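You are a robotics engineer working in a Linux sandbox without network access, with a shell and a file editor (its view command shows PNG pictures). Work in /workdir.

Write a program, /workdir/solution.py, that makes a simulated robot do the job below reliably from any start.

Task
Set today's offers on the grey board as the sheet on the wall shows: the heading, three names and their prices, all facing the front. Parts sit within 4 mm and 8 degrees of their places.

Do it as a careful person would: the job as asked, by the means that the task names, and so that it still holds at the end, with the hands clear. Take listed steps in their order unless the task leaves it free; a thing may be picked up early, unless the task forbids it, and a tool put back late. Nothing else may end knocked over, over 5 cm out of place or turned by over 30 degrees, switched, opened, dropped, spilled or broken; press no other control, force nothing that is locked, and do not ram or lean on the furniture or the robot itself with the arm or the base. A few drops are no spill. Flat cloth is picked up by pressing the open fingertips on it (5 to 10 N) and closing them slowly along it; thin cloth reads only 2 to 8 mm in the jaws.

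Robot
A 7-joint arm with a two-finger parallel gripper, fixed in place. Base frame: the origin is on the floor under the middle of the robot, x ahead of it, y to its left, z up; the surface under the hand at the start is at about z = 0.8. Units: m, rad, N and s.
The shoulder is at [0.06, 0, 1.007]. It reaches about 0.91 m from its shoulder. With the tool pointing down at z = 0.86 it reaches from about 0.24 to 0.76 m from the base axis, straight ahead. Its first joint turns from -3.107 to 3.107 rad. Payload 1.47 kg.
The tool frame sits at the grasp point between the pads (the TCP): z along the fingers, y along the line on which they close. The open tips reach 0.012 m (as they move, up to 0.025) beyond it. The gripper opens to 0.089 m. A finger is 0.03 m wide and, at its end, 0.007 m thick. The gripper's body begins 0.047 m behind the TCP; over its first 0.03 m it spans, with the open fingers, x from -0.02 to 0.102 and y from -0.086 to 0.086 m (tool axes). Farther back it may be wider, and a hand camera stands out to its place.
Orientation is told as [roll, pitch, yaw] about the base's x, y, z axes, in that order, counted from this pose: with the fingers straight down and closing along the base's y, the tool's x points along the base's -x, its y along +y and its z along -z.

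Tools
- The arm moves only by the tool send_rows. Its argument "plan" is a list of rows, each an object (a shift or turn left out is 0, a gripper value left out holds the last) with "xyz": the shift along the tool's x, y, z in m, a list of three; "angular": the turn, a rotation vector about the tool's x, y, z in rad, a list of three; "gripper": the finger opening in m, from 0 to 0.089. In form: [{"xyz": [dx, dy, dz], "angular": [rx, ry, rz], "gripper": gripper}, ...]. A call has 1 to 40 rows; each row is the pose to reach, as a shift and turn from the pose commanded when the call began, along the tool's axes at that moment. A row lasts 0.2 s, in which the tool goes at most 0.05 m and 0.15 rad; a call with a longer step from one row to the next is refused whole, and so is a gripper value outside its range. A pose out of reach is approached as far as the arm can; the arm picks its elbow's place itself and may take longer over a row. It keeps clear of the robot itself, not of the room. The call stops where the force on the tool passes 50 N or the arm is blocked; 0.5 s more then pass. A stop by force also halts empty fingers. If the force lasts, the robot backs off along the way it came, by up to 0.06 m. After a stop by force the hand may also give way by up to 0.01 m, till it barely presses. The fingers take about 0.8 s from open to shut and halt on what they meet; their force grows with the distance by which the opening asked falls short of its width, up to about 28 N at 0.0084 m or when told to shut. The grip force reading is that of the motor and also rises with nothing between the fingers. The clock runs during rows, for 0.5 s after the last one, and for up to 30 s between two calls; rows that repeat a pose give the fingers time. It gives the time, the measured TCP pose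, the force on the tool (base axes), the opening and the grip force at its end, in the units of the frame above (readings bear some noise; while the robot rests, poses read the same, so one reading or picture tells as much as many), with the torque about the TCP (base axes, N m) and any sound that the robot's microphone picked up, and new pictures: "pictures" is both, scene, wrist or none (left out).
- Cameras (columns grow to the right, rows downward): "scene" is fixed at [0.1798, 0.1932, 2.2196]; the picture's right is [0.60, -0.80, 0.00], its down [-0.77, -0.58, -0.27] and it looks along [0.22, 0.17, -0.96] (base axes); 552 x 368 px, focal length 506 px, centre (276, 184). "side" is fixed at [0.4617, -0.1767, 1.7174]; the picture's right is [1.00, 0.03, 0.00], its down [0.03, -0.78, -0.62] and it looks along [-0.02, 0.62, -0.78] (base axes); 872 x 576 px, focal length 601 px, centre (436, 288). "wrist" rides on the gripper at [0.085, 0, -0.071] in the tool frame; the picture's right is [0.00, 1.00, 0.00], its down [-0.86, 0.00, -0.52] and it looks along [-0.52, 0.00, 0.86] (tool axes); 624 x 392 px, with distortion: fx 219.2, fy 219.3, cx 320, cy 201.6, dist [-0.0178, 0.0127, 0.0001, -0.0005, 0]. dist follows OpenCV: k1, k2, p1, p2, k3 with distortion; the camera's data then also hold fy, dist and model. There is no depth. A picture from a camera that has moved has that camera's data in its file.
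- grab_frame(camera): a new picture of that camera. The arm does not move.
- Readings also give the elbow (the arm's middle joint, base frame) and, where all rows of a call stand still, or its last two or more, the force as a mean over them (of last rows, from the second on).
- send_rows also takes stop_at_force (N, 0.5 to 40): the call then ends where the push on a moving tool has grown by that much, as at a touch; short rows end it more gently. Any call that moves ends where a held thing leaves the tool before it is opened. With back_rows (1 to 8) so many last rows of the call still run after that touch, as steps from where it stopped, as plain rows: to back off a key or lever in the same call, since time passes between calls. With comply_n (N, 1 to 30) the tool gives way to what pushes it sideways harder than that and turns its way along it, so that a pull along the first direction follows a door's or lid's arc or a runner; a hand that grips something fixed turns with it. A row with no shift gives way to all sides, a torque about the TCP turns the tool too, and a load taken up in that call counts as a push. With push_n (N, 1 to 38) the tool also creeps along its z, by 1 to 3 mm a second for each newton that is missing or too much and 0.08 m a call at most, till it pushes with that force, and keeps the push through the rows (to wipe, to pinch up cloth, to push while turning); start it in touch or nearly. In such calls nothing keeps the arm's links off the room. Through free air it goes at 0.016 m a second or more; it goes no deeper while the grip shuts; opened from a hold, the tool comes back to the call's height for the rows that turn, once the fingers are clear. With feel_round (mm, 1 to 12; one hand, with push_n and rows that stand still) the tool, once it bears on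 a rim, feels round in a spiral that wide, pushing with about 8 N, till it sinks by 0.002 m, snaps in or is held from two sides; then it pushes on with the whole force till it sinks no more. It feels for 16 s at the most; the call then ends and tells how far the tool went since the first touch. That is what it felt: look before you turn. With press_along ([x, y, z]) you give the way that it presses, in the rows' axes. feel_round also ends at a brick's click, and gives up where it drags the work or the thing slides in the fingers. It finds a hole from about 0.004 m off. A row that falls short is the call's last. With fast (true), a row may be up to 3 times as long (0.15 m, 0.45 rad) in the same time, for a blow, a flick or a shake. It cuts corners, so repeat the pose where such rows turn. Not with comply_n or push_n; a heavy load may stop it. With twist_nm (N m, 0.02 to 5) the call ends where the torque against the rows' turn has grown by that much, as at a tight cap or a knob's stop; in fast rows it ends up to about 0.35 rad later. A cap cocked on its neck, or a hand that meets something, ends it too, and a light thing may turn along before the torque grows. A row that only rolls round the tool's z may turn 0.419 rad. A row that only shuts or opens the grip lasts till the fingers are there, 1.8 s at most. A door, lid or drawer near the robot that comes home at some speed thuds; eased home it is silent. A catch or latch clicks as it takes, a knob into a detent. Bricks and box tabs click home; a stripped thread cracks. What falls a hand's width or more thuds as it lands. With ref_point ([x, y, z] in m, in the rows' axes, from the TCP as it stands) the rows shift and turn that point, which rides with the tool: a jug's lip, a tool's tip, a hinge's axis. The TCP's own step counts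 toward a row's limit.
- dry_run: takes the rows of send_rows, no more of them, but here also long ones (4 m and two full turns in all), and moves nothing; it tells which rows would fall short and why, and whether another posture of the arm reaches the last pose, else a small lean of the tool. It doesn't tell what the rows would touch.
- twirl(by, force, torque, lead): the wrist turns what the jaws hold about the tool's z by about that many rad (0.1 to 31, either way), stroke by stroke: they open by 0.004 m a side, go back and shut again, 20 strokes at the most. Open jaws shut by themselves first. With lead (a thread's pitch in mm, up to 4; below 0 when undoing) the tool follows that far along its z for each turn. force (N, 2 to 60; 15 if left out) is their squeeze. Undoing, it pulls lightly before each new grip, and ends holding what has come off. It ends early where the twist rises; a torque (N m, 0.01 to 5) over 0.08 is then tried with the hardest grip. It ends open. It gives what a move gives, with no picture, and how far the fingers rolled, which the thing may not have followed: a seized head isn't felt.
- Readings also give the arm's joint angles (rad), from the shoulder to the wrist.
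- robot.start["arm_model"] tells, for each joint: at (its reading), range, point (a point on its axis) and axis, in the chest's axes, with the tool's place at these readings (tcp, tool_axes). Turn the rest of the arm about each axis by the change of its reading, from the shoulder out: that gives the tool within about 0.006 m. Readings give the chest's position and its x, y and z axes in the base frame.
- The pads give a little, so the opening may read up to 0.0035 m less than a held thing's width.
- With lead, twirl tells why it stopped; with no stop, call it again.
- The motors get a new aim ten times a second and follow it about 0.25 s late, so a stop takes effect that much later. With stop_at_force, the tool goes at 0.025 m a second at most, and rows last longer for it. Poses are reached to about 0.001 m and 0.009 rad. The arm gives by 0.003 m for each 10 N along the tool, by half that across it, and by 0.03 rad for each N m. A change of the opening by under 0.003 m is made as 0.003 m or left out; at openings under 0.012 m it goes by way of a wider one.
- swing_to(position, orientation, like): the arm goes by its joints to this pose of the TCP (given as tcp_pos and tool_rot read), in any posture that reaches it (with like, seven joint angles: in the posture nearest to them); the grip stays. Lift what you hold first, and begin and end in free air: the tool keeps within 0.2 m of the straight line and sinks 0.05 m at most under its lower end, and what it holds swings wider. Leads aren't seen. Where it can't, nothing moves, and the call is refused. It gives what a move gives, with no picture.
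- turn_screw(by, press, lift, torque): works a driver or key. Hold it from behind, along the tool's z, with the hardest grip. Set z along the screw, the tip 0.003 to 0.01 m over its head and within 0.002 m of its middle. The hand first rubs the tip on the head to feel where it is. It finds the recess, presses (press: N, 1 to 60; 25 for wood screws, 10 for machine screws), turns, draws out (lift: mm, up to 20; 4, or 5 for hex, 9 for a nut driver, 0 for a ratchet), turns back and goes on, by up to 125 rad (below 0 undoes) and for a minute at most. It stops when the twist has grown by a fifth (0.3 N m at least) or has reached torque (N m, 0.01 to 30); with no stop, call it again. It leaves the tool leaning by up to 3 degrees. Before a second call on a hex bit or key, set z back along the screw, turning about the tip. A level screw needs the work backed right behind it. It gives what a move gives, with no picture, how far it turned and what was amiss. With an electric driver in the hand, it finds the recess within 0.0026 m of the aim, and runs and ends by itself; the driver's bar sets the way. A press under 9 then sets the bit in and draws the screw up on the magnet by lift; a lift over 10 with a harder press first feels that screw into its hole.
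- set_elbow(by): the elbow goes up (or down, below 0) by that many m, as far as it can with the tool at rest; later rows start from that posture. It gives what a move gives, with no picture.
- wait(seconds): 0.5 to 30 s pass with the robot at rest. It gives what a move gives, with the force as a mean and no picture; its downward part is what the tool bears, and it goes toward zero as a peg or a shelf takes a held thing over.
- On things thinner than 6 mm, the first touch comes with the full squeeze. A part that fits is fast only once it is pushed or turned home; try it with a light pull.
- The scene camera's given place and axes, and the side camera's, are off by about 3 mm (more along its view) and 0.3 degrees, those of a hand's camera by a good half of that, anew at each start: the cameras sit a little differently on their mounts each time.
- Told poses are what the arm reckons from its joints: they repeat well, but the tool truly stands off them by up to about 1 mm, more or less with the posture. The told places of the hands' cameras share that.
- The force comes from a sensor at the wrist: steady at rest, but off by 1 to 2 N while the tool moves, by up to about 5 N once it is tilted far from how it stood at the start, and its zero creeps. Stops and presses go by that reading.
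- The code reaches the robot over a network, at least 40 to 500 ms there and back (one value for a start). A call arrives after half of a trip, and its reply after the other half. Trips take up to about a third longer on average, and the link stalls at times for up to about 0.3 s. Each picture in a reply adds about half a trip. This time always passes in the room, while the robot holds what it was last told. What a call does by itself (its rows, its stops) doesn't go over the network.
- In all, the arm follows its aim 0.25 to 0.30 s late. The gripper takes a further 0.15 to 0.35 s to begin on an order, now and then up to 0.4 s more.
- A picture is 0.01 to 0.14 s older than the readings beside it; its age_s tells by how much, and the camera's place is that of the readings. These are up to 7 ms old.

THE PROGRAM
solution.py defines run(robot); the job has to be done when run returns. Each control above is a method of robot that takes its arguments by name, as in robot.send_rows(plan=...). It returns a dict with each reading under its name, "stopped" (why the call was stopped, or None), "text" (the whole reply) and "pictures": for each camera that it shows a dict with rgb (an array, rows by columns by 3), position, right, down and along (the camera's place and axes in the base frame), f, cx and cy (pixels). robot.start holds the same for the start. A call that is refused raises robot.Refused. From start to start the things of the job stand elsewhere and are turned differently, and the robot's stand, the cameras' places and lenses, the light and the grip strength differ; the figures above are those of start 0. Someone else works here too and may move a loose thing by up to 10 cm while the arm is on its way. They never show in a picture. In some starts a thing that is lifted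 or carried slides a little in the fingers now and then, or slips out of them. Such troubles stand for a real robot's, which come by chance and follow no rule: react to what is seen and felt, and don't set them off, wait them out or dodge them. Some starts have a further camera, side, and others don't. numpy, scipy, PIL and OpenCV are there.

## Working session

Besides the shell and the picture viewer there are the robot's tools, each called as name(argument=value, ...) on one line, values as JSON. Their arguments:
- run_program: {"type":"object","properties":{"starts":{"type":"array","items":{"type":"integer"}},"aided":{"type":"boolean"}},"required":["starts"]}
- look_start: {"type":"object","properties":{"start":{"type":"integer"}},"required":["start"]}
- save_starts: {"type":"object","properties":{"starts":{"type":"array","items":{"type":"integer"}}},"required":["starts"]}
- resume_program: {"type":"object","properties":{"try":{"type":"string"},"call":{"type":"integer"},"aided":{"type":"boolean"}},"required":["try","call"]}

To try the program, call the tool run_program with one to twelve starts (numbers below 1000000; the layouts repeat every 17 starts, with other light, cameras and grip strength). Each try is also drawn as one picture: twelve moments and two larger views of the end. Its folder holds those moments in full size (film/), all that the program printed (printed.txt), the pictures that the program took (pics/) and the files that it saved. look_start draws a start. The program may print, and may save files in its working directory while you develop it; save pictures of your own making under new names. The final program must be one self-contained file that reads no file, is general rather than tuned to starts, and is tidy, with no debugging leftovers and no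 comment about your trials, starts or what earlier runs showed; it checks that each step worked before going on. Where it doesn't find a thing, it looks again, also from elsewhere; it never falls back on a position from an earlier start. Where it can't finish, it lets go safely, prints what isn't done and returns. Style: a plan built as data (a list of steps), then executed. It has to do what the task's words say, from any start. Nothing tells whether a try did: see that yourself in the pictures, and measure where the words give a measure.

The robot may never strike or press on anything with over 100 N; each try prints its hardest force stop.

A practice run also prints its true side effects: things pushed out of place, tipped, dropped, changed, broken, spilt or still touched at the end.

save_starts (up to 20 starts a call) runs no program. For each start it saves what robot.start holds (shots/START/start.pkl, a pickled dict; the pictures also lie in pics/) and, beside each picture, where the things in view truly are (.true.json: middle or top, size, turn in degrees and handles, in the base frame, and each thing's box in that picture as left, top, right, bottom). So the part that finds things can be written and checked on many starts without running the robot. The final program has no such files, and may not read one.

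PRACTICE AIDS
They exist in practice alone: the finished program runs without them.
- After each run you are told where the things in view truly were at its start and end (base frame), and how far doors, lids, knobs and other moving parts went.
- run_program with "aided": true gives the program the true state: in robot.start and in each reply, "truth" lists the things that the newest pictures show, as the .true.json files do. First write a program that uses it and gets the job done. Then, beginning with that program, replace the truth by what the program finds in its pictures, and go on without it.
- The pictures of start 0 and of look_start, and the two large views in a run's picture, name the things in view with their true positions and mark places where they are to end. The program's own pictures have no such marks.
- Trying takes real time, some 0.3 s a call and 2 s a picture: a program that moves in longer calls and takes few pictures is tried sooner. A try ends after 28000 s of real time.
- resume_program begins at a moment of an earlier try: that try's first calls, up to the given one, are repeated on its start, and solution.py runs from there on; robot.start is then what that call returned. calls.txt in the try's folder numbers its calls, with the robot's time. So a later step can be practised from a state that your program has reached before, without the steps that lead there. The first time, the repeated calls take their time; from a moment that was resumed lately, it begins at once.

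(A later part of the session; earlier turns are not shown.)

View /workdir/tmp/a.png

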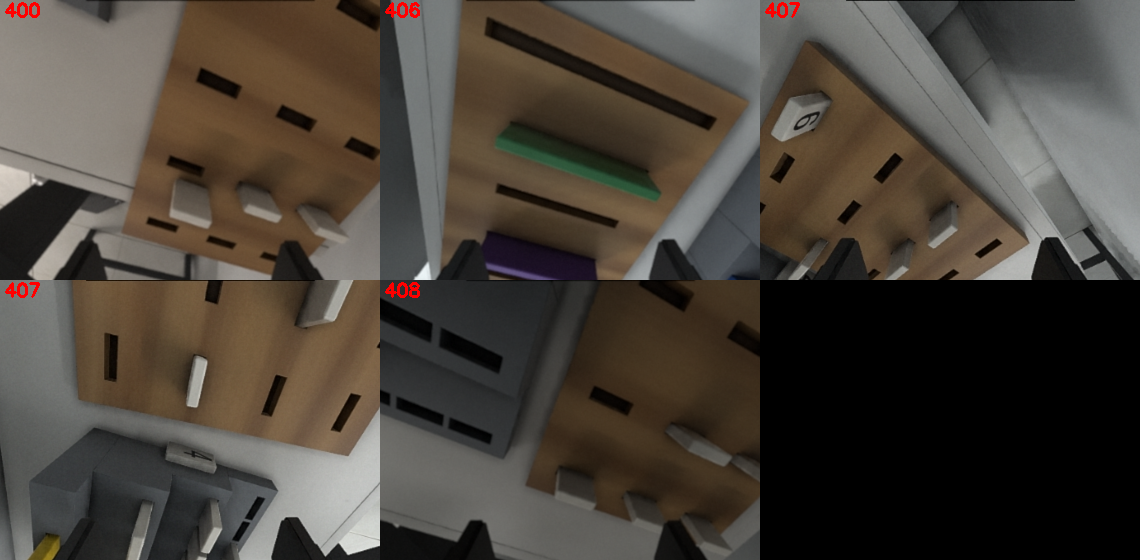

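run_program(starts=[410,411,412,413,414,415,416,7001,23456,90210,345678,876543])

```text
start 410: the program ran to its end; ended at 566 s after 193 calls; force stops 0; side effects: none; picture: runs/023_start410/film.png
truly, at the start (base frame, m): heading plate middle [0.392, 0.591, 0.83], turned -54.0 degrees; noodle name plate middle [0.308, 0.53, 0.83], turned -54.0 degrees; number seven tile middle [0.574, 0.162, 0.83], turned -47.0 degrees; number eight tile middle [0.526, 0.117, 0.83], turned -47.0 degrees; number zero tile middle [0.569, 0.07, 0.83], turned -47.0 degrees; salt name plate middle [0.224, 0.468, 0.83], turned -54.0 degrees; number eight tile middle [0.665, 0.161, 0.83], turned -47.0 degrees; number two tile middle [0.709, 0.115, 0.83], turned -47.0 degrees; number five tile middle [0.613, 0.024, 0.83], turned -47.0 degrees; vinegar name plate middle [0.35, 0.56, 0.83], turned -54.0 degrees; number seven tile middle [0.713, 0.206, 0.83], turned -47.0 degrees; number four tile middle [0.669, 0.253, 0.83], turned -47.0 degrees; number zero tile middle [0.622, 0.208, 0.83], turned -47.0 degrees; offers board middle [0.504, 0.362, 0.851], turned -45.0 degrees; polenta name plate middle [0.266, 0.499, 0.83], turned -54.0 degrees; number three tile middle [0.617, 0.116, 0.83], turned -47.0 degrees
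truly, at the end (base frame, m): heading plate middle [0.562, 0.421, 0.914], turned -45.0 degrees; noodle name plate middle [0.484, 0.422, 0.888], turned -45.0 degrees; number seven tile middle [0.462, 0.288, 0.836], turned -45.0 degrees; number eight tile middle [0.564, 0.341, 0.888], turned -45.0 degrees; number zero tile middle [0.588, 0.317, 0.888], turned -45.0 degrees; salt name plate middle [0.445, 0.383, 0.862], turned -45.0 degrees; number eight tile middle [0.5, 0.327, 0.862], turned -45.0 degrees; number two tile middle [0.525, 0.303, 0.862], turned -45.0 degrees; number five tile middle [0.55, 0.278, 0.862], turned -45.0 degrees; vinegar name plate middle [0.406, 0.344, 0.836], turned -45.0 degrees; number seven tile middle [0.539, 0.366, 0.888], turned -45.0 degrees; number four tile middle [0.486, 0.264, 0.836], turned -45.0 degrees; number zero tile middle [0.51, 0.24, 0.836], turned -45.0 degrees; offers board middle [0.504, 0.362, 0.851], turned -45.0 degrees; number three tile middle [0.617, 0.116, 0.83], turned -47.0 degrees; polenta name plate middle [0.266, 0.499, 0.83], turned -54.0 degrees

start 411: the program ran to its end; ended at 375 s after 143 calls; force stops 0; side effects: none; picture: runs/023_start411/film.png
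truly, at the start (base frame, m): heading plate middle [0.347, 0.524, 0.83], turned -46.0 degrees; noodle name plate middle [0.272, 0.452, 0.83], turned -46.0 degrees; number seven tile middle [0.591, 0.09, 0.83], turned -49.0 degrees; number eight tile middle [0.541, 0.047, 0.83], turned -49.0 degrees; number zero tile middle [0.583, -0.002, 0.83], turned -49.0 degrees; salt name plate middle [0.197, 0.38, 0.83], turned -46.0 degrees; number eight tile middle [0.683, 0.084, 0.83], turned -49.0 degrees; number two tile middle [0.725, 0.036, 0.83], turned -49.0 degrees; number five tile middle [0.625, -0.05, 0.83], turned -49.0 degrees; vinegar name plate middle [0.309, 0.488, 0.83], turned -46.0 degrees; number seven tile middle [0.733, 0.127, 0.83], turned -49.0 degrees; number four tile middle [0.692, 0.176, 0.83], turned -49.0 degrees; number zero tile middle [0.641, 0.133, 0.83], turned -49.0 degrees; number three tile middle [0.633, 0.041, 0.83], turned -49.0 degrees; offers board middle [0.468, 0.256, 0.851], turned -45.0 degrees
truly, at the end (base frame, m): heading plate middle [0.527, 0.315, 0.914], turned -45.0 degrees; noodle name plate middle [0.448, 0.316, 0.888], turned -45.0 degrees; number seven tile middle [0.426, 0.182, 0.836], turned -45.0 degrees; number eight tile middle [0.465, 0.221, 0.862], turned -45.0 degrees; number zero tile middle [0.553, 0.211, 0.888], turned -45.0 degrees; salt name plate middle [0.41, 0.277, 0.862], turned -45.0 degrees; number eight tile middle [0.529, 0.235, 0.888], turned -45.0 degrees; number two tile middle [0.49, 0.196, 0.862], turned -45.0 degrees; number five tile middle [0.514, 0.172, 0.862], turned -45.0 degrees; vinegar name plate middle [0.371, 0.237, 0.836], turned -45.0 degrees; number seven tile middle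 [0.504, 0.26, 0.888], turned -45.0 degrees; number four tile middle [0.45, 0.158, 0.836], turned -45.0 degrees; number zero tile middle [0.475, 0.133, 0.836], turned -45.0 degrees; offers board middle [0.468, 0.256, 0.851], turned -45.0 degrees; number three tile middle [0.633, 0.041, 0.83], turned -49.0 degrees; polenta name plate middle [0.234, 0.416, 0.83], turned -46.0 degrees

start 412: the program ran to its end; ended at 388 s after 155 calls; force stops 0; side effects: none; picture: runs/023_start412/film.png
truly, at the start (base frame, m): heading plate middle [0.454, 0.54, 0.83], turned -42.0 degrees; noodle name plate middle [0.385, 0.463, 0.83], turned -42.0 degrees; number seven tile middle [0.672, 0.121, 0.83], turned -55.0 degrees; number eight tile middle [0.617, 0.084, 0.83], turned -55.0 degrees; number zero tile middle [0.653, 0.031, 0.83], turned -55.0 degrees; salt name plate middle [0.315, 0.385, 0.83], turned -42.0 degrees; number eight tile middle [0.762, 0.106, 0.83], turned -55.0 degrees; number two tile middle [0.799, 0.053, 0.83], turned -55.0 degrees; number five tile middle [0.69, -0.022, 0.83], turned -55.0 degrees; vinegar name plate middle [0.419, 0.502, 0.83], turned -42.0 degrees; number seven tile middle [0.817, 0.143, 0.83], turned -55.0 degrees; number four tile middle [0.78, 0.196, 0.83], turned -55.0 degrees; number zero tile middle [0.726, 0.159, 0.83], turned -55.0 degrees; polenta name plate middle [0.35, 0.424, 0.83], turned -42.0 degrees; offers board middle [0.575, 0.292, 0.851], turned -45.0 degrees; name plate holder middle [0.385, 0.463, 0.809], turned -42.0 degrees
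truly, at the end (base frame, m): heading plate middle [0.633, 0.35, 0.914], turned -45.0 degrees; noodle name plate middle [0.554, 0.351, 0.888], turned -45.0 degrees; number seven tile middle [0.532, 0.218, 0.836], turned -45.0 degrees; number eight tile middle [0.635, 0.271, 0.888], turned -45.0 degrees; number zero tile middle [0.659, 0.246, 0.888], turned -45.0 degrees; salt name plate middle [0.516, 0.312, 0.862], turned -45.0 degrees; number eight tile middle [0.571, 0.257, 0.862], turned -45.0 degrees; number two tile middle [0.596, 0.232, 0.862], turned -45.0 degrees; number five tile middle [0.62, 0.207, 0.862], turned -45.0 degrees; vinegar name plate middle [0.477, 0.273, 0.836], turned -45.0 degrees; number seven tile middle [0.609, 0.296, 0.888], turned -45.0 degrees; number four tile middle [0.556, 0.193, 0.836], turned -45.0 degrees; number zero tile middle [0.581, 0.169, 0.836], turned -45.0 degrees; offers board middle [0.575, 0.292, 0.851], turned -45.0 degrees; number three tile middle [0.709, 0.07, 0.83], turned -55.0 degrees; polenta name plate middle [0.35, 0.424, 0.83], turned -42.0 degrees

start 413: the program ran to its end; ended at 457 s after 155 calls; force stops 0; side effects: none; picture: runs/023_start413/film.png
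truly, at the start (base frame, m): heading plate middle [0.365, 0.553, 0.83], turned -46.0 degrees; noodle name plate middle [0.29, 0.481, 0.83], turned -46.0 degrees; number seven tile middle [0.581, 0.111, 0.83], turned -47.0 degrees; number eight tile middle [0.533, 0.066, 0.83], turned -47.0 degrees; number zero tile middle [0.577, 0.019, 0.83], turned -47.0 degrees; salt name plate middle [0.216, 0.408, 0.83], turned -46.0 degrees; number eight tile middle [0.673, 0.109, 0.83], turned -47.0 degrees; number two tile middle [0.717, 0.062, 0.83], turned -47.0 degrees; number five tile middle [0.621, -0.028, 0.83], turned -47.0 degrees; vinegar name plate middle [0.328, 0.517, 0.83], turned -46.0 degrees; number seven tile middle [0.722, 0.154, 0.83], turned -47.0 degrees; number four tile middle [0.678, 0.201, 0.83], turned -47.0 degrees; number zero tile middle [0.63, 0.156, 0.83], turned -47.0 degrees; polenta name plate middle [0.253, 0.444, 0.83], turned -46.0 degrees; name plate holder middle [0.29, 0.481, 0.809], turned -46.0 degrees; offers board middle [0.468, 0.256, 0.851], turned -45.0 degrees
truly, at the end (base frame, m): heading plate middle [0.527, 0.315, 0.914], turned -45.0 degrees; noodle name plate middle [0.448, 0.316, 0.888], turned -45.0 degrees; number seven tile middle [0.504, 0.26, 0.888], turned -45.0 degrees; number eight tile middle [0.465, 0.222, 0.862], turned -45.0 degrees; number zero tile middle [0.475, 0.133, 0.836], turned -45.0 degrees; salt name plate middle [0.409, 0.276, 0.862], turned -45.0 degrees; number eight tile middle [0.528, 0.235, 0.888], turned -45.0 degrees; number two tile middle [0.489, 0.196, 0.862], turned -45.0 degrees; number five tile middle [0.514, 0.172, 0.862], turned -45.0 degrees; vinegar name plate middle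 [0.371, 0.237, 0.836], turned -45.0 degrees; number seven tile middle [0.426, 0.182, 0.836], turned -45.0 degrees; number four tile middle [0.45, 0.158, 0.836], turned -45.0 degrees; number zero tile middle [0.553, 0.211, 0.888], turned -45.0 degrees; offers board middle [0.468, 0.256, 0.851], turned -45.0 degrees; number three tile middle [0.625, 0.064, 0.83], turned -47.0 degrees; number tile holder middle [0.649, 0.086, 0.809], turned -47.0 degrees

start 414: the program ran to its end; ended at 391 s after 149 calls; force stops 0; side effects: none; picture: runs/023_start414/film.png
truly, at the start (base frame, m): heading plate middle [0.317, 0.529, 0.83], turned -46.0 degrees; noodle name plate middle [0.242, 0.457, 0.83], turned -46.0 degrees; number seven tile middle [0.537, 0.105, 0.83], turned -49.0 degrees; number eight tile middle [0.487, 0.062, 0.83], turned -49.0 degrees; number zero tile middle [0.529, 0.013, 0.83], turned -49.0 degrees; salt name plate middle [0.166, 0.386, 0.83], turned -46.0 degrees; number eight tile middle [0.629, 0.1, 0.83], turned -49.0 degrees; number two tile middle [0.671, 0.052, 0.83], turned -49.0 degrees; number five tile middle [0.571, -0.035, 0.83], turned -49.0 degrees; vinegar name plate middle [0.279, 0.493, 0.83], turned -46.0 degrees; number seven tile middle [0.679, 0.143, 0.83], turned -49.0 degrees; number four tile middle [0.637, 0.192, 0.83], turned -49.0 degrees; number zero tile middle [0.587, 0.148, 0.83], turned -49.0 degrees; number three tile middle [0.579, 0.057, 0.83], turned -49.0 degrees; number one tile middle [0.621, 0.009, 0.83], turned -49.0 degrees; number tile holder middle [0.604, 0.078, 0.809], turned -49.0 degrees
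truly, at the end (base frame, m): heading plate middle [0.492, 0.35, 0.914], turned -45.0 degrees; noodle name plate middle [0.413, 0.351, 0.888], turned -45.0 degrees; number seven tile middle [0.468, 0.296, 0.888], turned -45.0 degrees; number eight tile middle [0.493, 0.27, 0.888], turned -45.0 degrees; number zero tile middle [0.439, 0.168, 0.836], turned -45.0 degrees; salt name plate middle [0.374, 0.312, 0.862], turned -45.0 degrees; number eight tile middle [0.429, 0.256, 0.862], turned -45.0 degrees; number two tile middle [0.454, 0.232, 0.862], turned -45.0 degrees; number five tile middle [0.479, 0.207, 0.862], turned -45.0 degrees; vinegar name plate middle [0.336, 0.273, 0.836], turned -45.0 degrees; number seven tile middle [0.39, 0.218, 0.836], turned -45.0 degrees; number four tile middle [0.416, 0.193, 0.836], turned -45.0 degrees; number zero tile middle [0.518, 0.246, 0.888], turned -45.0 degrees; offers board middle [0.433, 0.292, 0.851], turned -45.0 degrees; polenta name plate middle [0.204, 0.422, 0.83], turned -46.0 degrees; number three tile middle [0.579, 0.057, 0.83], turned -49.0 degrees

start 415: the program ran to its end; ended at 417 s after 160 calls; force stops 0; side effects: none; picture: runs/023_start415/film.png
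truly, at the start (base frame, m): heading plate middle [0.278, 0.685, 0.83], turned -42.0 degrees; noodle name plate middle [0.208, 0.607, 0.83], turned -42.0 degrees; number seven tile middle [0.488, 0.21, 0.83], turned -52.0 degrees; number eight tile middle [0.436, 0.169, 0.83], turned -52.0 degrees; number zero tile middle [0.475, 0.119, 0.83], turned -52.0 degrees; salt name plate middle [0.139, 0.53, 0.83], turned -42.0 degrees; number eight tile middle [0.579, 0.201, 0.83], turned -52.0 degrees; number two tile middle [0.619, 0.151, 0.83], turned -52.0 degrees; number five tile middle [0.515, 0.069, 0.83], turned -52.0 degrees; vinegar name plate middle [0.243, 0.646, 0.83], turned -42.0 degrees; number seven tile middle [0.631, 0.242, 0.83], turned -52.0 degrees; number four tile middle [0.591, 0.292, 0.83], turned -52.0 degrees; number zero tile middle [0.539, 0.251, 0.83], turned -52.0 degrees; polenta name plate middle [0.174, 0.569, 0.83], turned -42.0 degrees; name plate holder middle [0.208, 0.607, 0.809], turned -42.0 degrees; offers board middle [0.398, 0.398, 0.851], turned -45.0 degrees
truly, at the end (base frame, m): heading plate middle [0.456, 0.456, 0.914], turned -45.0 degrees; noodle name plate middle [0.378, 0.457, 0.888], turned -45.0 degrees; number seven tile middle [0.433, 0.402, 0.888], turned -45.0 degrees; number eight tile middle [0.393, 0.363, 0.862], turned -45.0 degrees; number zero tile middle [0.404, 0.275, 0.836], turned -45.0 degrees; salt name plate middle [0.339, 0.418, 0.862], turned -45.0 degrees; number eight tile middle [0.458, 0.377, 0.888], turned -45.0 degrees; number two tile middle [0.418, 0.338, 0.862], turned -45.0 degrees; number five tile middle [0.443, 0.314, 0.862], turned -45.0 degrees; vinegar name plate middle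 [0.3, 0.379, 0.836], turned -45.0 degrees; number seven tile middle [0.355, 0.324, 0.836], turned -45.0 degrees; number four tile middle [0.38, 0.299, 0.836], turned -45.0 degrees; number zero tile middle [0.483, 0.352, 0.888], turned -45.0 degrees; offers board middle [0.398, 0.398, 0.851], turned -45.0 degrees; number three tile middle [0.527, 0.16, 0.83], turned -52.0 degrees; polenta name plate middle [0.175, 0.57, 0.83], turned -42.0 degrees

start 416: the program ran to its end; ended at 490 s after 180 calls; force stops 0; side effects: none; picture: runs/023_start416/film.png
truly, at the start (base frame, m): heading plate middle [0.358, 0.633, 0.83], turned -55.0 degrees; noodle name plate middle [0.274, 0.573, 0.83], turned -55.0 degrees; number seven tile middle [0.577, 0.22, 0.83], turned -38.0 degrees; number eight tile middle [0.536, 0.168, 0.83], turned -38.0 degrees; number zero tile middle [0.587, 0.129, 0.83], turned -38.0 degrees; salt name plate middle [0.189, 0.512, 0.83], turned -55.0 degrees; number eight tile middle [0.668, 0.233, 0.83], turned -38.0 degrees; number two tile middle [0.718, 0.194, 0.83], turned -38.0 degrees; number five tile middle [0.637, 0.09, 0.83], turned -38.0 degrees; vinegar name plate middle [0.316, 0.603, 0.83], turned -55.0 degrees; number seven tile middle [0.708, 0.285, 0.83], turned -38.0 degrees; number four tile middle [0.658, 0.325, 0.83], turned -38.0 degrees; number zero tile middle [0.617, 0.272, 0.83], turned -38.0 degrees; polenta name plate middle [0.231, 0.543, 0.83], turned -55.0 degrees; name plate holder middle [0.274, 0.573, 0.809], turned -55.0 degrees; offers board middle [0.468, 0.398, 0.851], turned -45.0 degrees
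truly, at the end (base frame, m): heading plate middle [0.527, 0.456, 0.914], turned -45.0 degrees; noodle name plate middle [0.448, 0.457, 0.888], turned -45.0 degrees; number seven tile middle [0.426, 0.324, 0.836], turned -45.0 degrees; number eight tile middle [0.529, 0.377, 0.888], turned -45.0 degrees; number zero tile middle [0.553, 0.352, 0.888], turned -45.0 degrees; salt name plate middle [0.41, 0.418, 0.862], turned -45.0 degrees; number eight tile middle [0.465, 0.362, 0.862], turned -45.0 degrees; number two tile middle [0.489, 0.338, 0.862], turned -45.0 degrees; number five tile middle [0.514, 0.314, 0.862], turned -45.0 degrees; vinegar name plate middle [0.371, 0.379, 0.836], turned -45.0 degrees; number seven tile middle [0.504, 0.401, 0.888], turned -45.0 degrees; number four tile middle [0.45, 0.3, 0.836], turned -45.0 degrees; number zero tile middle [0.476, 0.274, 0.836], turned -45.0 degrees; offers board middle [0.468, 0.398, 0.851], turned -45.0 degrees; number three tile middle [0.628, 0.182, 0.83], turned -38.0 degrees; polenta name plate middle [0.226, 0.538, 0.83], turned -55.0 degrees

start 7001: the program ran to its end; ended at 530 s after 178 calls; force stops 0; side effects: none; picture: runs/023_start7001/film.png
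truly, at the start (base frame, m): heading plate middle [0.254, 0.621, 0.83], turned -38.0 degrees; noodle name plate middle [0.19, 0.54, 0.83], turned -38.0 degrees; number seven tile middle [0.529, 0.251, 0.83], turned -42.0 degrees; number eight tile middle [0.484, 0.202, 0.83], turned -42.0 degrees; number zero tile middle [0.532, 0.159, 0.83], turned -42.0 degrees; salt name plate middle [0.125, 0.458, 0.83], turned -38.0 degrees; number eight tile middle [0.62, 0.257, 0.83], turned -42.0 degrees; number two tile middle [0.668, 0.214, 0.83], turned -42.0 degrees; number five tile middle [0.579, 0.116, 0.83], turned -42.0 degrees; vinegar name plate middle [0.222, 0.58, 0.83], turned -38.0 degrees; number seven tile middle [0.665, 0.306, 0.83], turned -42.0 degrees; number four tile middle [0.617, 0.349, 0.83], turned -42.0 degrees; number zero tile middle [0.573, 0.3, 0.83], turned -42.0 degrees; polenta name plate middle [0.158, 0.499, 0.83], turned -38.0 degrees; name plate holder middle [0.19, 0.54, 0.809], turned -38.0 degrees
truly, at the end (base frame, m): heading plate middle [0.456, 0.457, 0.914], turned -45.0 degrees; noodle name plate middle [0.377, 0.457, 0.888], turned -45.0 degrees; number seven tile middle [0.355, 0.324, 0.836], turned -45.0 degrees; number eight tile middle [0.458, 0.377, 0.888], turned -45.0 degrees; number zero tile middle [0.483, 0.352, 0.888], turned -45.0 degrees; salt name plate middle [0.339, 0.418, 0.862], turned -45.0 degrees; number eight tile middle [0.394, 0.363, 0.862], turned -45.0 degrees; number two tile middle [0.419, 0.338, 0.862], turned -45.0 degrees; number five tile middle [0.444, 0.313, 0.862], turned -45.0 degrees; vinegar name plate middle [0.3, 0.379, 0.836], turned -45.0 degrees; number seven tile middle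 [0.433, 0.402, 0.888], turned -45.0 degrees; number four tile middle [0.38, 0.299, 0.836], turned -45.0 degrees; number zero tile middle [0.405, 0.274, 0.836], turned -46.0 degrees; offers board middle [0.398, 0.398, 0.851], turned -45.0 degrees; polenta name plate middle [0.158, 0.499, 0.83], turned -38.0 degrees; name plate holder middle [0.19, 0.539, 0.809], turned -38.0 degrees

start 23456: the program ran to its end; ended at 377 s after 139 calls; force stops 0; side effects: none; picture: runs/023_start23456/film.png
truly, at the start (base frame, m): heading plate middle [0.359, 0.595, 0.83], turned -36.0 degrees; noodle name plate middle [0.297, 0.511, 0.83], turned -36.0 degrees; number seven tile middle [0.555, 0.167, 0.83], turned -45.0 degrees; number eight tile middle [0.508, 0.121, 0.83], turned -45.0 degrees; number zero tile middle [0.553, 0.075, 0.83], turned -45.0 degrees; salt name plate middle [0.235, 0.427, 0.83], turned -36.0 degrees; number eight tile middle [0.647, 0.168, 0.83], turned -45.0 degrees; number two tile middle [0.692, 0.123, 0.83], turned -45.0 degrees; number five tile middle [0.598, 0.03, 0.83], turned -45.0 degrees; vinegar name plate middle [0.328, 0.553, 0.83], turned -36.0 degrees; number seven tile middle [0.694, 0.215, 0.83], turned -45.0 degrees; number four tile middle [0.649, 0.26, 0.83], turned -45.0 degrees; number zero tile middle [0.602, 0.214, 0.83], turned -45.0 degrees; polenta name plate middle [0.266, 0.469, 0.83], turned -36.0 degrees; name plate holder middle [0.297, 0.511, 0.809], turned -36.0 degrees; offers board middle [0.468, 0.327, 0.851], turned -45.0 degrees
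truly, at the end (base frame, m): heading plate middle [0.527, 0.386, 0.914], turned -45.0 degrees; noodle name plate middle [0.448, 0.386, 0.888], turned -45.0 degrees; number seven tile middle [0.504, 0.331, 0.888], turned -45.0 degrees; number eight tile middle [0.465, 0.292, 0.862], turned -45.0 degrees; number zero tile middle [0.475, 0.204, 0.836], turned -45.0 degrees; salt name plate middle [0.41, 0.347, 0.862], turned -45.0 degrees; number eight tile middle [0.528, 0.307, 0.888], turned -45.0 degrees; number two tile middle [0.489, 0.268, 0.862], turned -45.0 degrees; number five tile middle [0.514, 0.243, 0.862], turned -45.0 degrees; vinegar name plate middle [0.371, 0.308, 0.836], turned -45.0 degrees; number seven tile middle [0.426, 0.253, 0.836], turned -45.0 degrees; number four tile middle [0.451, 0.229, 0.836], turned -45.0 degrees; number zero tile middle [0.553, 0.281, 0.888], turned -45.0 degrees; offers board middle [0.468, 0.327, 0.851], turned -45.0 degrees; number three tile middle [0.6, 0.122, 0.83], turned -45.0 degrees; polenta name plate middle [0.266, 0.469, 0.83], turned -36.0 degrees

start 90210: the program ran to its end; ended at 624 s after 199 calls; force stops 0; side effects: none; picture: runs/023_start90210/film.png
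truly, at the start (base frame, m): heading plate middle [0.358, 0.633, 0.83], turned -55.0 degrees; noodle name plate middle [0.274, 0.573, 0.83], turned -55.0 degrees; number seven tile middle [0.577, 0.22, 0.83], turned -38.0 degrees; number eight tile middle [0.536, 0.168, 0.83], turned -38.0 degrees; number zero tile middle [0.587, 0.129, 0.83], turned -38.0 degrees; salt name plate middle [0.189, 0.512, 0.83], turned -55.0 degrees; number eight tile middle [0.668, 0.233, 0.83], turned -38.0 degrees; number two tile middle [0.718, 0.194, 0.83], turned -38.0 degrees; number five tile middle [0.637, 0.09, 0.83], turned -38.0 degrees; vinegar name plate middle [0.316, 0.603, 0.83], turned -55.0 degrees; number seven tile middle [0.708, 0.285, 0.83], turned -38.0 degrees; number four tile middle [0.658, 0.325, 0.83], turned -38.0 degrees; number zero tile middle [0.617, 0.272, 0.83], turned -38.0 degrees; polenta name plate middle [0.231, 0.543, 0.83], turned -55.0 degrees; name plate holder middle [0.274, 0.573, 0.809], turned -55.0 degrees
truly, at the end (base frame, m): heading plate middle [0.527, 0.456, 0.914], turned -45.0 degrees; noodle name plate middle [0.448, 0.457, 0.888], turned -45.0 degrees; number seven tile middle [0.426, 0.324, 0.836], turned -45.0 degrees; number eight tile middle [0.465, 0.363, 0.862], turned -45.0 degrees; number zero tile middle [0.553, 0.352, 0.888], turned -45.0 degrees; salt name plate middle [0.409, 0.418, 0.862], turned -45.0 degrees; number eight tile middle [0.529, 0.377, 0.888], turned -46.0 degrees; number two tile middle [0.489, 0.338, 0.862], turned -45.0 degrees; number five tile middle [0.514, 0.314, 0.862], turned -45.0 degrees; vinegar name plate middle [0.371, 0.379, 0.836], turned -45.0 degrees; number seven tile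 middle [0.504, 0.401, 0.888], turned -46.0 degrees; number four tile middle [0.45, 0.3, 0.836], turned -45.0 degrees; number zero tile middle [0.475, 0.275, 0.836], turned -45.0 degrees; offers board middle [0.468, 0.398, 0.851], turned -45.0 degrees; polenta name plate middle [0.233, 0.545, 0.83], turned -55.0 degrees; number three tile middle [0.627, 0.181, 0.83], turned -38.0 degrees

start 345678: the program ran to its end; ended at 404 s after 166 calls; force stops 0; side effects: none; picture: runs/023_start345678/film.png
truly, at the start (base frame, m): heading plate middle [0.335, 0.647, 0.83], turned -44.0 degrees; noodle name plate middle [0.263, 0.572, 0.83], turned -44.0 degrees; number seven tile middle [0.577, 0.256, 0.83], turned -44.0 degrees; number eight tile middle [0.532, 0.208, 0.83], turned -44.0 degrees; number zero tile middle [0.578, 0.164, 0.83], turned -44.0 degrees; salt name plate middle [0.19, 0.498, 0.83], turned -44.0 degrees; number eight tile middle [0.669, 0.259, 0.83], turned -44.0 degrees; number two tile middle [0.715, 0.215, 0.83], turned -44.0 degrees; number five tile middle [0.624, 0.12, 0.83], turned -44.0 degrees; vinegar name plate middle [0.299, 0.61, 0.83], turned -44.0 degrees; number seven tile middle [0.715, 0.307, 0.83], turned -44.0 degrees; number four tile middle [0.669, 0.351, 0.83], turned -44.0 degrees; number zero tile middle [0.623, 0.304, 0.83], turned -44.0 degrees; offers board middle [0.468, 0.398, 0.851], turned -45.0 degrees; number three tile middle [0.624, 0.212, 0.83], turned -44.0 degrees; number tile holder middle [0.646, 0.235, 0.809], turned -44.0 degrees
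truly, at the end (base frame, m): heading plate middle [0.527, 0.457, 0.914], turned -45.0 degrees; noodle name plate middle [0.448, 0.457, 0.888], turned -45.0 degrees; number seven tile middle [0.426, 0.324, 0.836], turned -45.0 degrees; number eight tile middle [0.528, 0.376, 0.888], turned -45.0 degrees; number zero tile middle [0.475, 0.275, 0.836], turned -45.0 degrees; salt name plate middle [0.409, 0.418, 0.862], turned -45.0 degrees; number eight tile middle [0.465, 0.362, 0.862], turned -45.0 degrees; number two tile middle [0.49, 0.338, 0.862], turned -45.0 degrees; number five tile middle [0.514, 0.313, 0.862], turned -45.0 degrees; vinegar name plate middle [0.371, 0.379, 0.836], turned -45.0 degrees; number seven tile middle [0.504, 0.401, 0.888], turned -45.0 degrees; number four tile middle [0.451, 0.299, 0.836], turned -45.0 degrees; number zero tile middle [0.554, 0.352, 0.888], turned -45.0 degrees; offers board middle [0.468, 0.398, 0.851], turned -45.0 degrees; number three tile middle [0.623, 0.212, 0.83], turned -44.0 degrees; polenta name plate middle [0.229, 0.537, 0.83], turned -44.0 degrees

start 876543: the program ran to its end; ended at 382 s after 147 calls; force stops 0; side effects: none; picture: runs/023_start876543/film.png
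truly, at the start (base frame, m): heading plate middle [0.317, 0.529, 0.83], turned -46.0 degrees; noodle name plate middle [0.242, 0.457, 0.83], turned -46.0 degrees; number seven tile middle [0.537, 0.105, 0.83], turned -49.0 degrees; number eight tile middle [0.487, 0.062, 0.83], turned -49.0 degrees; number zero tile middle [0.529, 0.013, 0.83], turned -49.0 degrees; salt name plate middle [0.166, 0.386, 0.83], turned -46.0 degrees; number eight tile middle [0.629, 0.1, 0.83], turned -49.0 degrees; number two tile middle [0.671, 0.052, 0.83], turned -49.0 degrees; number five tile middle [0.571, -0.035, 0.83], turned -49.0 degrees; vinegar name plate middle [0.279, 0.493, 0.83], turned -46.0 degrees; number seven tile middle [0.679, 0.143, 0.83], turned -49.0 degrees; number four tile middle [0.637, 0.192, 0.83], turned -49.0 degrees; number zero tile middle [0.587, 0.148, 0.83], turned -49.0 degrees; offers board middle [0.433, 0.292, 0.851], turned -45.0 degrees; number three tile middle [0.579, 0.057, 0.83], turned -49.0 degrees; polenta name plate middle [0.204, 0.422, 0.83], turned -46.0 degrees
truly, at the end (base frame, m): heading plate middle [0.491, 0.35, 0.914], turned -45.0 degrees; noodle name plate middle [0.413, 0.351, 0.888], turned -45.0 degrees; number seven tile middle [0.468, 0.295, 0.888], turned -45.0 degrees; number eight tile middle [0.493, 0.27, 0.888], turned -45.0 degrees; number zero tile middle [0.439, 0.168, 0.836], turned -45.0 degrees; salt name plate middle [0.374, 0.312, 0.862], turned -45.0 degrees; number eight tile middle [0.429, 0.256, 0.862], turned -45.0 degrees; number two tile middle [0.454, 0.231, 0.862], turned -45.0 degrees; number five tile middle [0.479, 0.207, 0.862], turned -45.0 degrees; vinegar name plate middle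 [0.335, 0.272, 0.836], turned -45.0 degrees; number seven tile middle [0.39, 0.217, 0.836], turned -45.0 degrees; number four tile middle [0.415, 0.193, 0.836], turned -45.0 degrees; number zero tile middle [0.517, 0.246, 0.888], turned -45.0 degrees; offers board middle [0.433, 0.291, 0.851], turned -45.0 degrees; polenta name plate middle [0.204, 0.422, 0.83], turned -46.0 degrees; number three tile middle [0.579, 0.057, 0.83], turned -49.0 degrees
```

```bash
cd /workdir; cmp solution.py tmp/final_v1.py && echo same; wc -l solution.py; ls; ls -d runs/* tries/* 2>/dev/null | tail -30; find . -maxdepth 3 -name '*023*' | head -20
```

```text
same
1815 solution.py
boardset.py
build.sh
cam.py
common.py
crops.py
cs.py
dev.py
dev_cases.py
dev_collect.py
dev_drop.py
dev_force.py
dev_tail.py
drops.py
dropset.py
ed.py
gripset.py
mkcases.py
mkfinal.py
mont.py
pic.py
pics
recase.py
replay.py
runs
shots
showdrop.py
showlog.py
slides.py
solution.py
src
start0
stuckset.py
summ.py
t1.py
t10.py
t11.py
t12.py
t13.py
t14.py
t2.py
t3.py
t4.py
t5.py
t6.py
t7.py
t8.py
t9.py
tc.py
tcal.py
tcal2.py
tcarve.py
tchain.py
tchain2.py
tclue.py
tdrag.py
tface.py
tg2.py
tj.py
tloc.py
tmoved.py
tmp
tnull.py
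told.py
tplan.py
tspot.py
tspot2.py
tstuck.py
unused.py
runs/018_start206
runs/018_start207
runs/018_start208
runs/018_start209
runs/018_start210
runs/018_start211
runs/022_start202
runs/022_start211
runs/022_start400
runs/022_start401
runs/022_start402
runs/022_start403
runs/022_start404
runs/022_start405
runs/022_start406
runs/022_start407
runs/022_start408
runs/022_start409
runs/023_start23456
runs/023_start345678
runs/023_start410
runs/023_start411
runs/023_start412
runs/023_start413
runs/023_start414
runs/023_start415
runs/023_start416
runs/023_start7001
runs/023_start876543
runs/023_start90210
./runs/023_start416
./runs/023_start415
./runs/023_start876543
./runs/023_start7001
./runs/023_start345678
./runs/023_start414
./runs/023_start412
./runs/023_start23456
./runs/023_start410
./runs/023_start90210
./runs/023_start411
./runs/023_start413
```

```bash
cd /workdir; ls runs/023_start410 runs/023_start410/film; ls runs/023_start410/pics | head -20; ls runs/023_start410/pics | wc -l; cat mont.py; head -30 runs/023_start410/calls.txt; for d in runs/023_* runs/022_*; do echo $d $(wc -l < $d/calls.txt) $(tail -1 $d/calls.txt | cut -c1-80) "printed: $(wc -c < $d/printed.txt)"; done
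```

```text
runs/023_start410:
calls.txt
film
film.png
pics
printed.txt
solution.py

runs/023_start410/film:
00_0s.png
01_24s.png
02_58s.png
03_84s.png
04_107s.png
05_136s.png
06_185s.png
07_232s.png
08_291s.png
09_369s.png
10_489s.png
11_566s.png
000_scene.json
000_scene.png
000_side.json
000_side.png
000_wrist.json
000_wrist.png
001_scene.json
001_scene.png
001_wrist.json
001_wrist.png
002_scene.json
002_scene.png
002_wrist.json
002_wrist.png
005_wrist.json
005_wrist.png
006_wrist.json
006_wrist.png
008_wrist.json
008_wrist.png
134
import sys,cv2,numpy as np
def mont(files,out,cols=2,scale=1.0,gain=1.0):
    ims=[]
    for f in files:
        im=cv2.imread(f) if isinstance(f,str) else f
        im=np.clip(im.astype(float)*gain,0,255).astype(np.uint8)
        if scale!=1: im=cv2.resize(im,None,fx=scale,fy=scale,interpolation=cv2.INTER_CUBIC if scale>1 else cv2.INTER_AREA)
        if isinstance(f,str): cv2.putText(im,f.split('/')[-1][:-4],(4,14),0,0.5,(0,255,255),1)
        ims.append(im)
    h=max(i.shape[0] for i in ims); w=max(i.shape[1] for i in ims)
    rows=(len(ims)+cols-1)//cols
    M=np.zeros((rows*h,cols*w,3),np.uint8)
    for k,im in enumerate(ims):
        if im.ndim==2: im=np.dstack([im]*3)
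        M[k//cols*h:k//cols*h+im.shape[0],k%cols*w:k%cols*w+im.shape[1]]=im
    cv2.imwrite(out,M)
if __name__=='__main__':
    d=sys.argv[1]; mont([f'{d}/pics/{int(n):03d}_wrist.png' for n in sys.argv[5:]],sys.argv[2],int(sys.argv[3]),float(sys.argv[4]),1.3)
1 1.2 s send_rows
2 9.8 s send_rows
3 17.8 s send_rows
4 19.7 s send_rows
5 24.0 s send_rows
6 28.4 s send_rows
7 32.3 s send_rows
8 35.9 s send_rows
9 38.3 s send_rows
10 44.6 s send_rows
11 49.9 s send_rows
12 52.5 s send_rows
13 58.0 s send_rows
14 62.5 s send_rows
15 67.8 s send_rows
16 70.3 s send_rows
17 78.9 s send_rows
18 84.2 s send_rows
19 86.9 s send_rows
20 88.3 s send_rows
21 89.9 s send_rows
22 93.0 s send_rows
23 95.2 s send_rows
24 98.1 s send_rows
25 99.8 s send_rows
26 100.8 s send_rows
27 104.1 s send_rows
28 106.7 s send_rows
29 108.2 s send_rows
30 109.6 s send_rows
runs/023_start23456 139 139 376.6 s send_rows printed: 0
runs/023_start345678 166 166 404.1 s send_rows printed: 0
runs/023_start410 193 193 565.6 s send_rows printed: 0
runs/023_start411 143 143 375.1 s send_rows printed: 0
runs/023_start412 155 155 387.4 s send_rows printed: 0
runs/023_start413 155 155 456.4 s send_rows printed: 0
runs/023_start414 149 149 391.2 s send_rows printed: 0
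runs/023_start415 160 160 416.4 s send_rows printed: 0
runs/023_start416 180 180 490.0 s send_rows printed: 0
runs/023_start7001 178 178 529.8 s send_rows printed: 0
runs/023_start876543 147 147 381.9 s send_rows printed: 0
runs/023_start90210 199 199 623.1 s send_rows printed: 0
runs/022_start202 147 147 386.8 s send_rows printed: 0
runs/022_start211 159 159 412.7 s send_rows printed: 0
runs/022_start400 175 175 502.8 s send_rows printed: 0
runs/022_start401 168 168 452.5 s send_rows printed: 0
runs/022_start402 170 170 432.3 s send_rows printed: 0
runs/022_start403 144 144 392.4 s send_rows printed: 0
runs/022_start404 143 143 377.7 s send_rows printed: 0
runs/022_start405 156 156 400.9 s send_rows printed: 0
runs/022_start406 156 156 431.1 s send_rows printed: 0
runs/022_start407 215 215 649.4 s send_rows printed: 0
runs/022_start408 213 213 615.1 s send_rows printed: 0
runs/022_start409 176 176 459.8 s send_rows printed: 0
```

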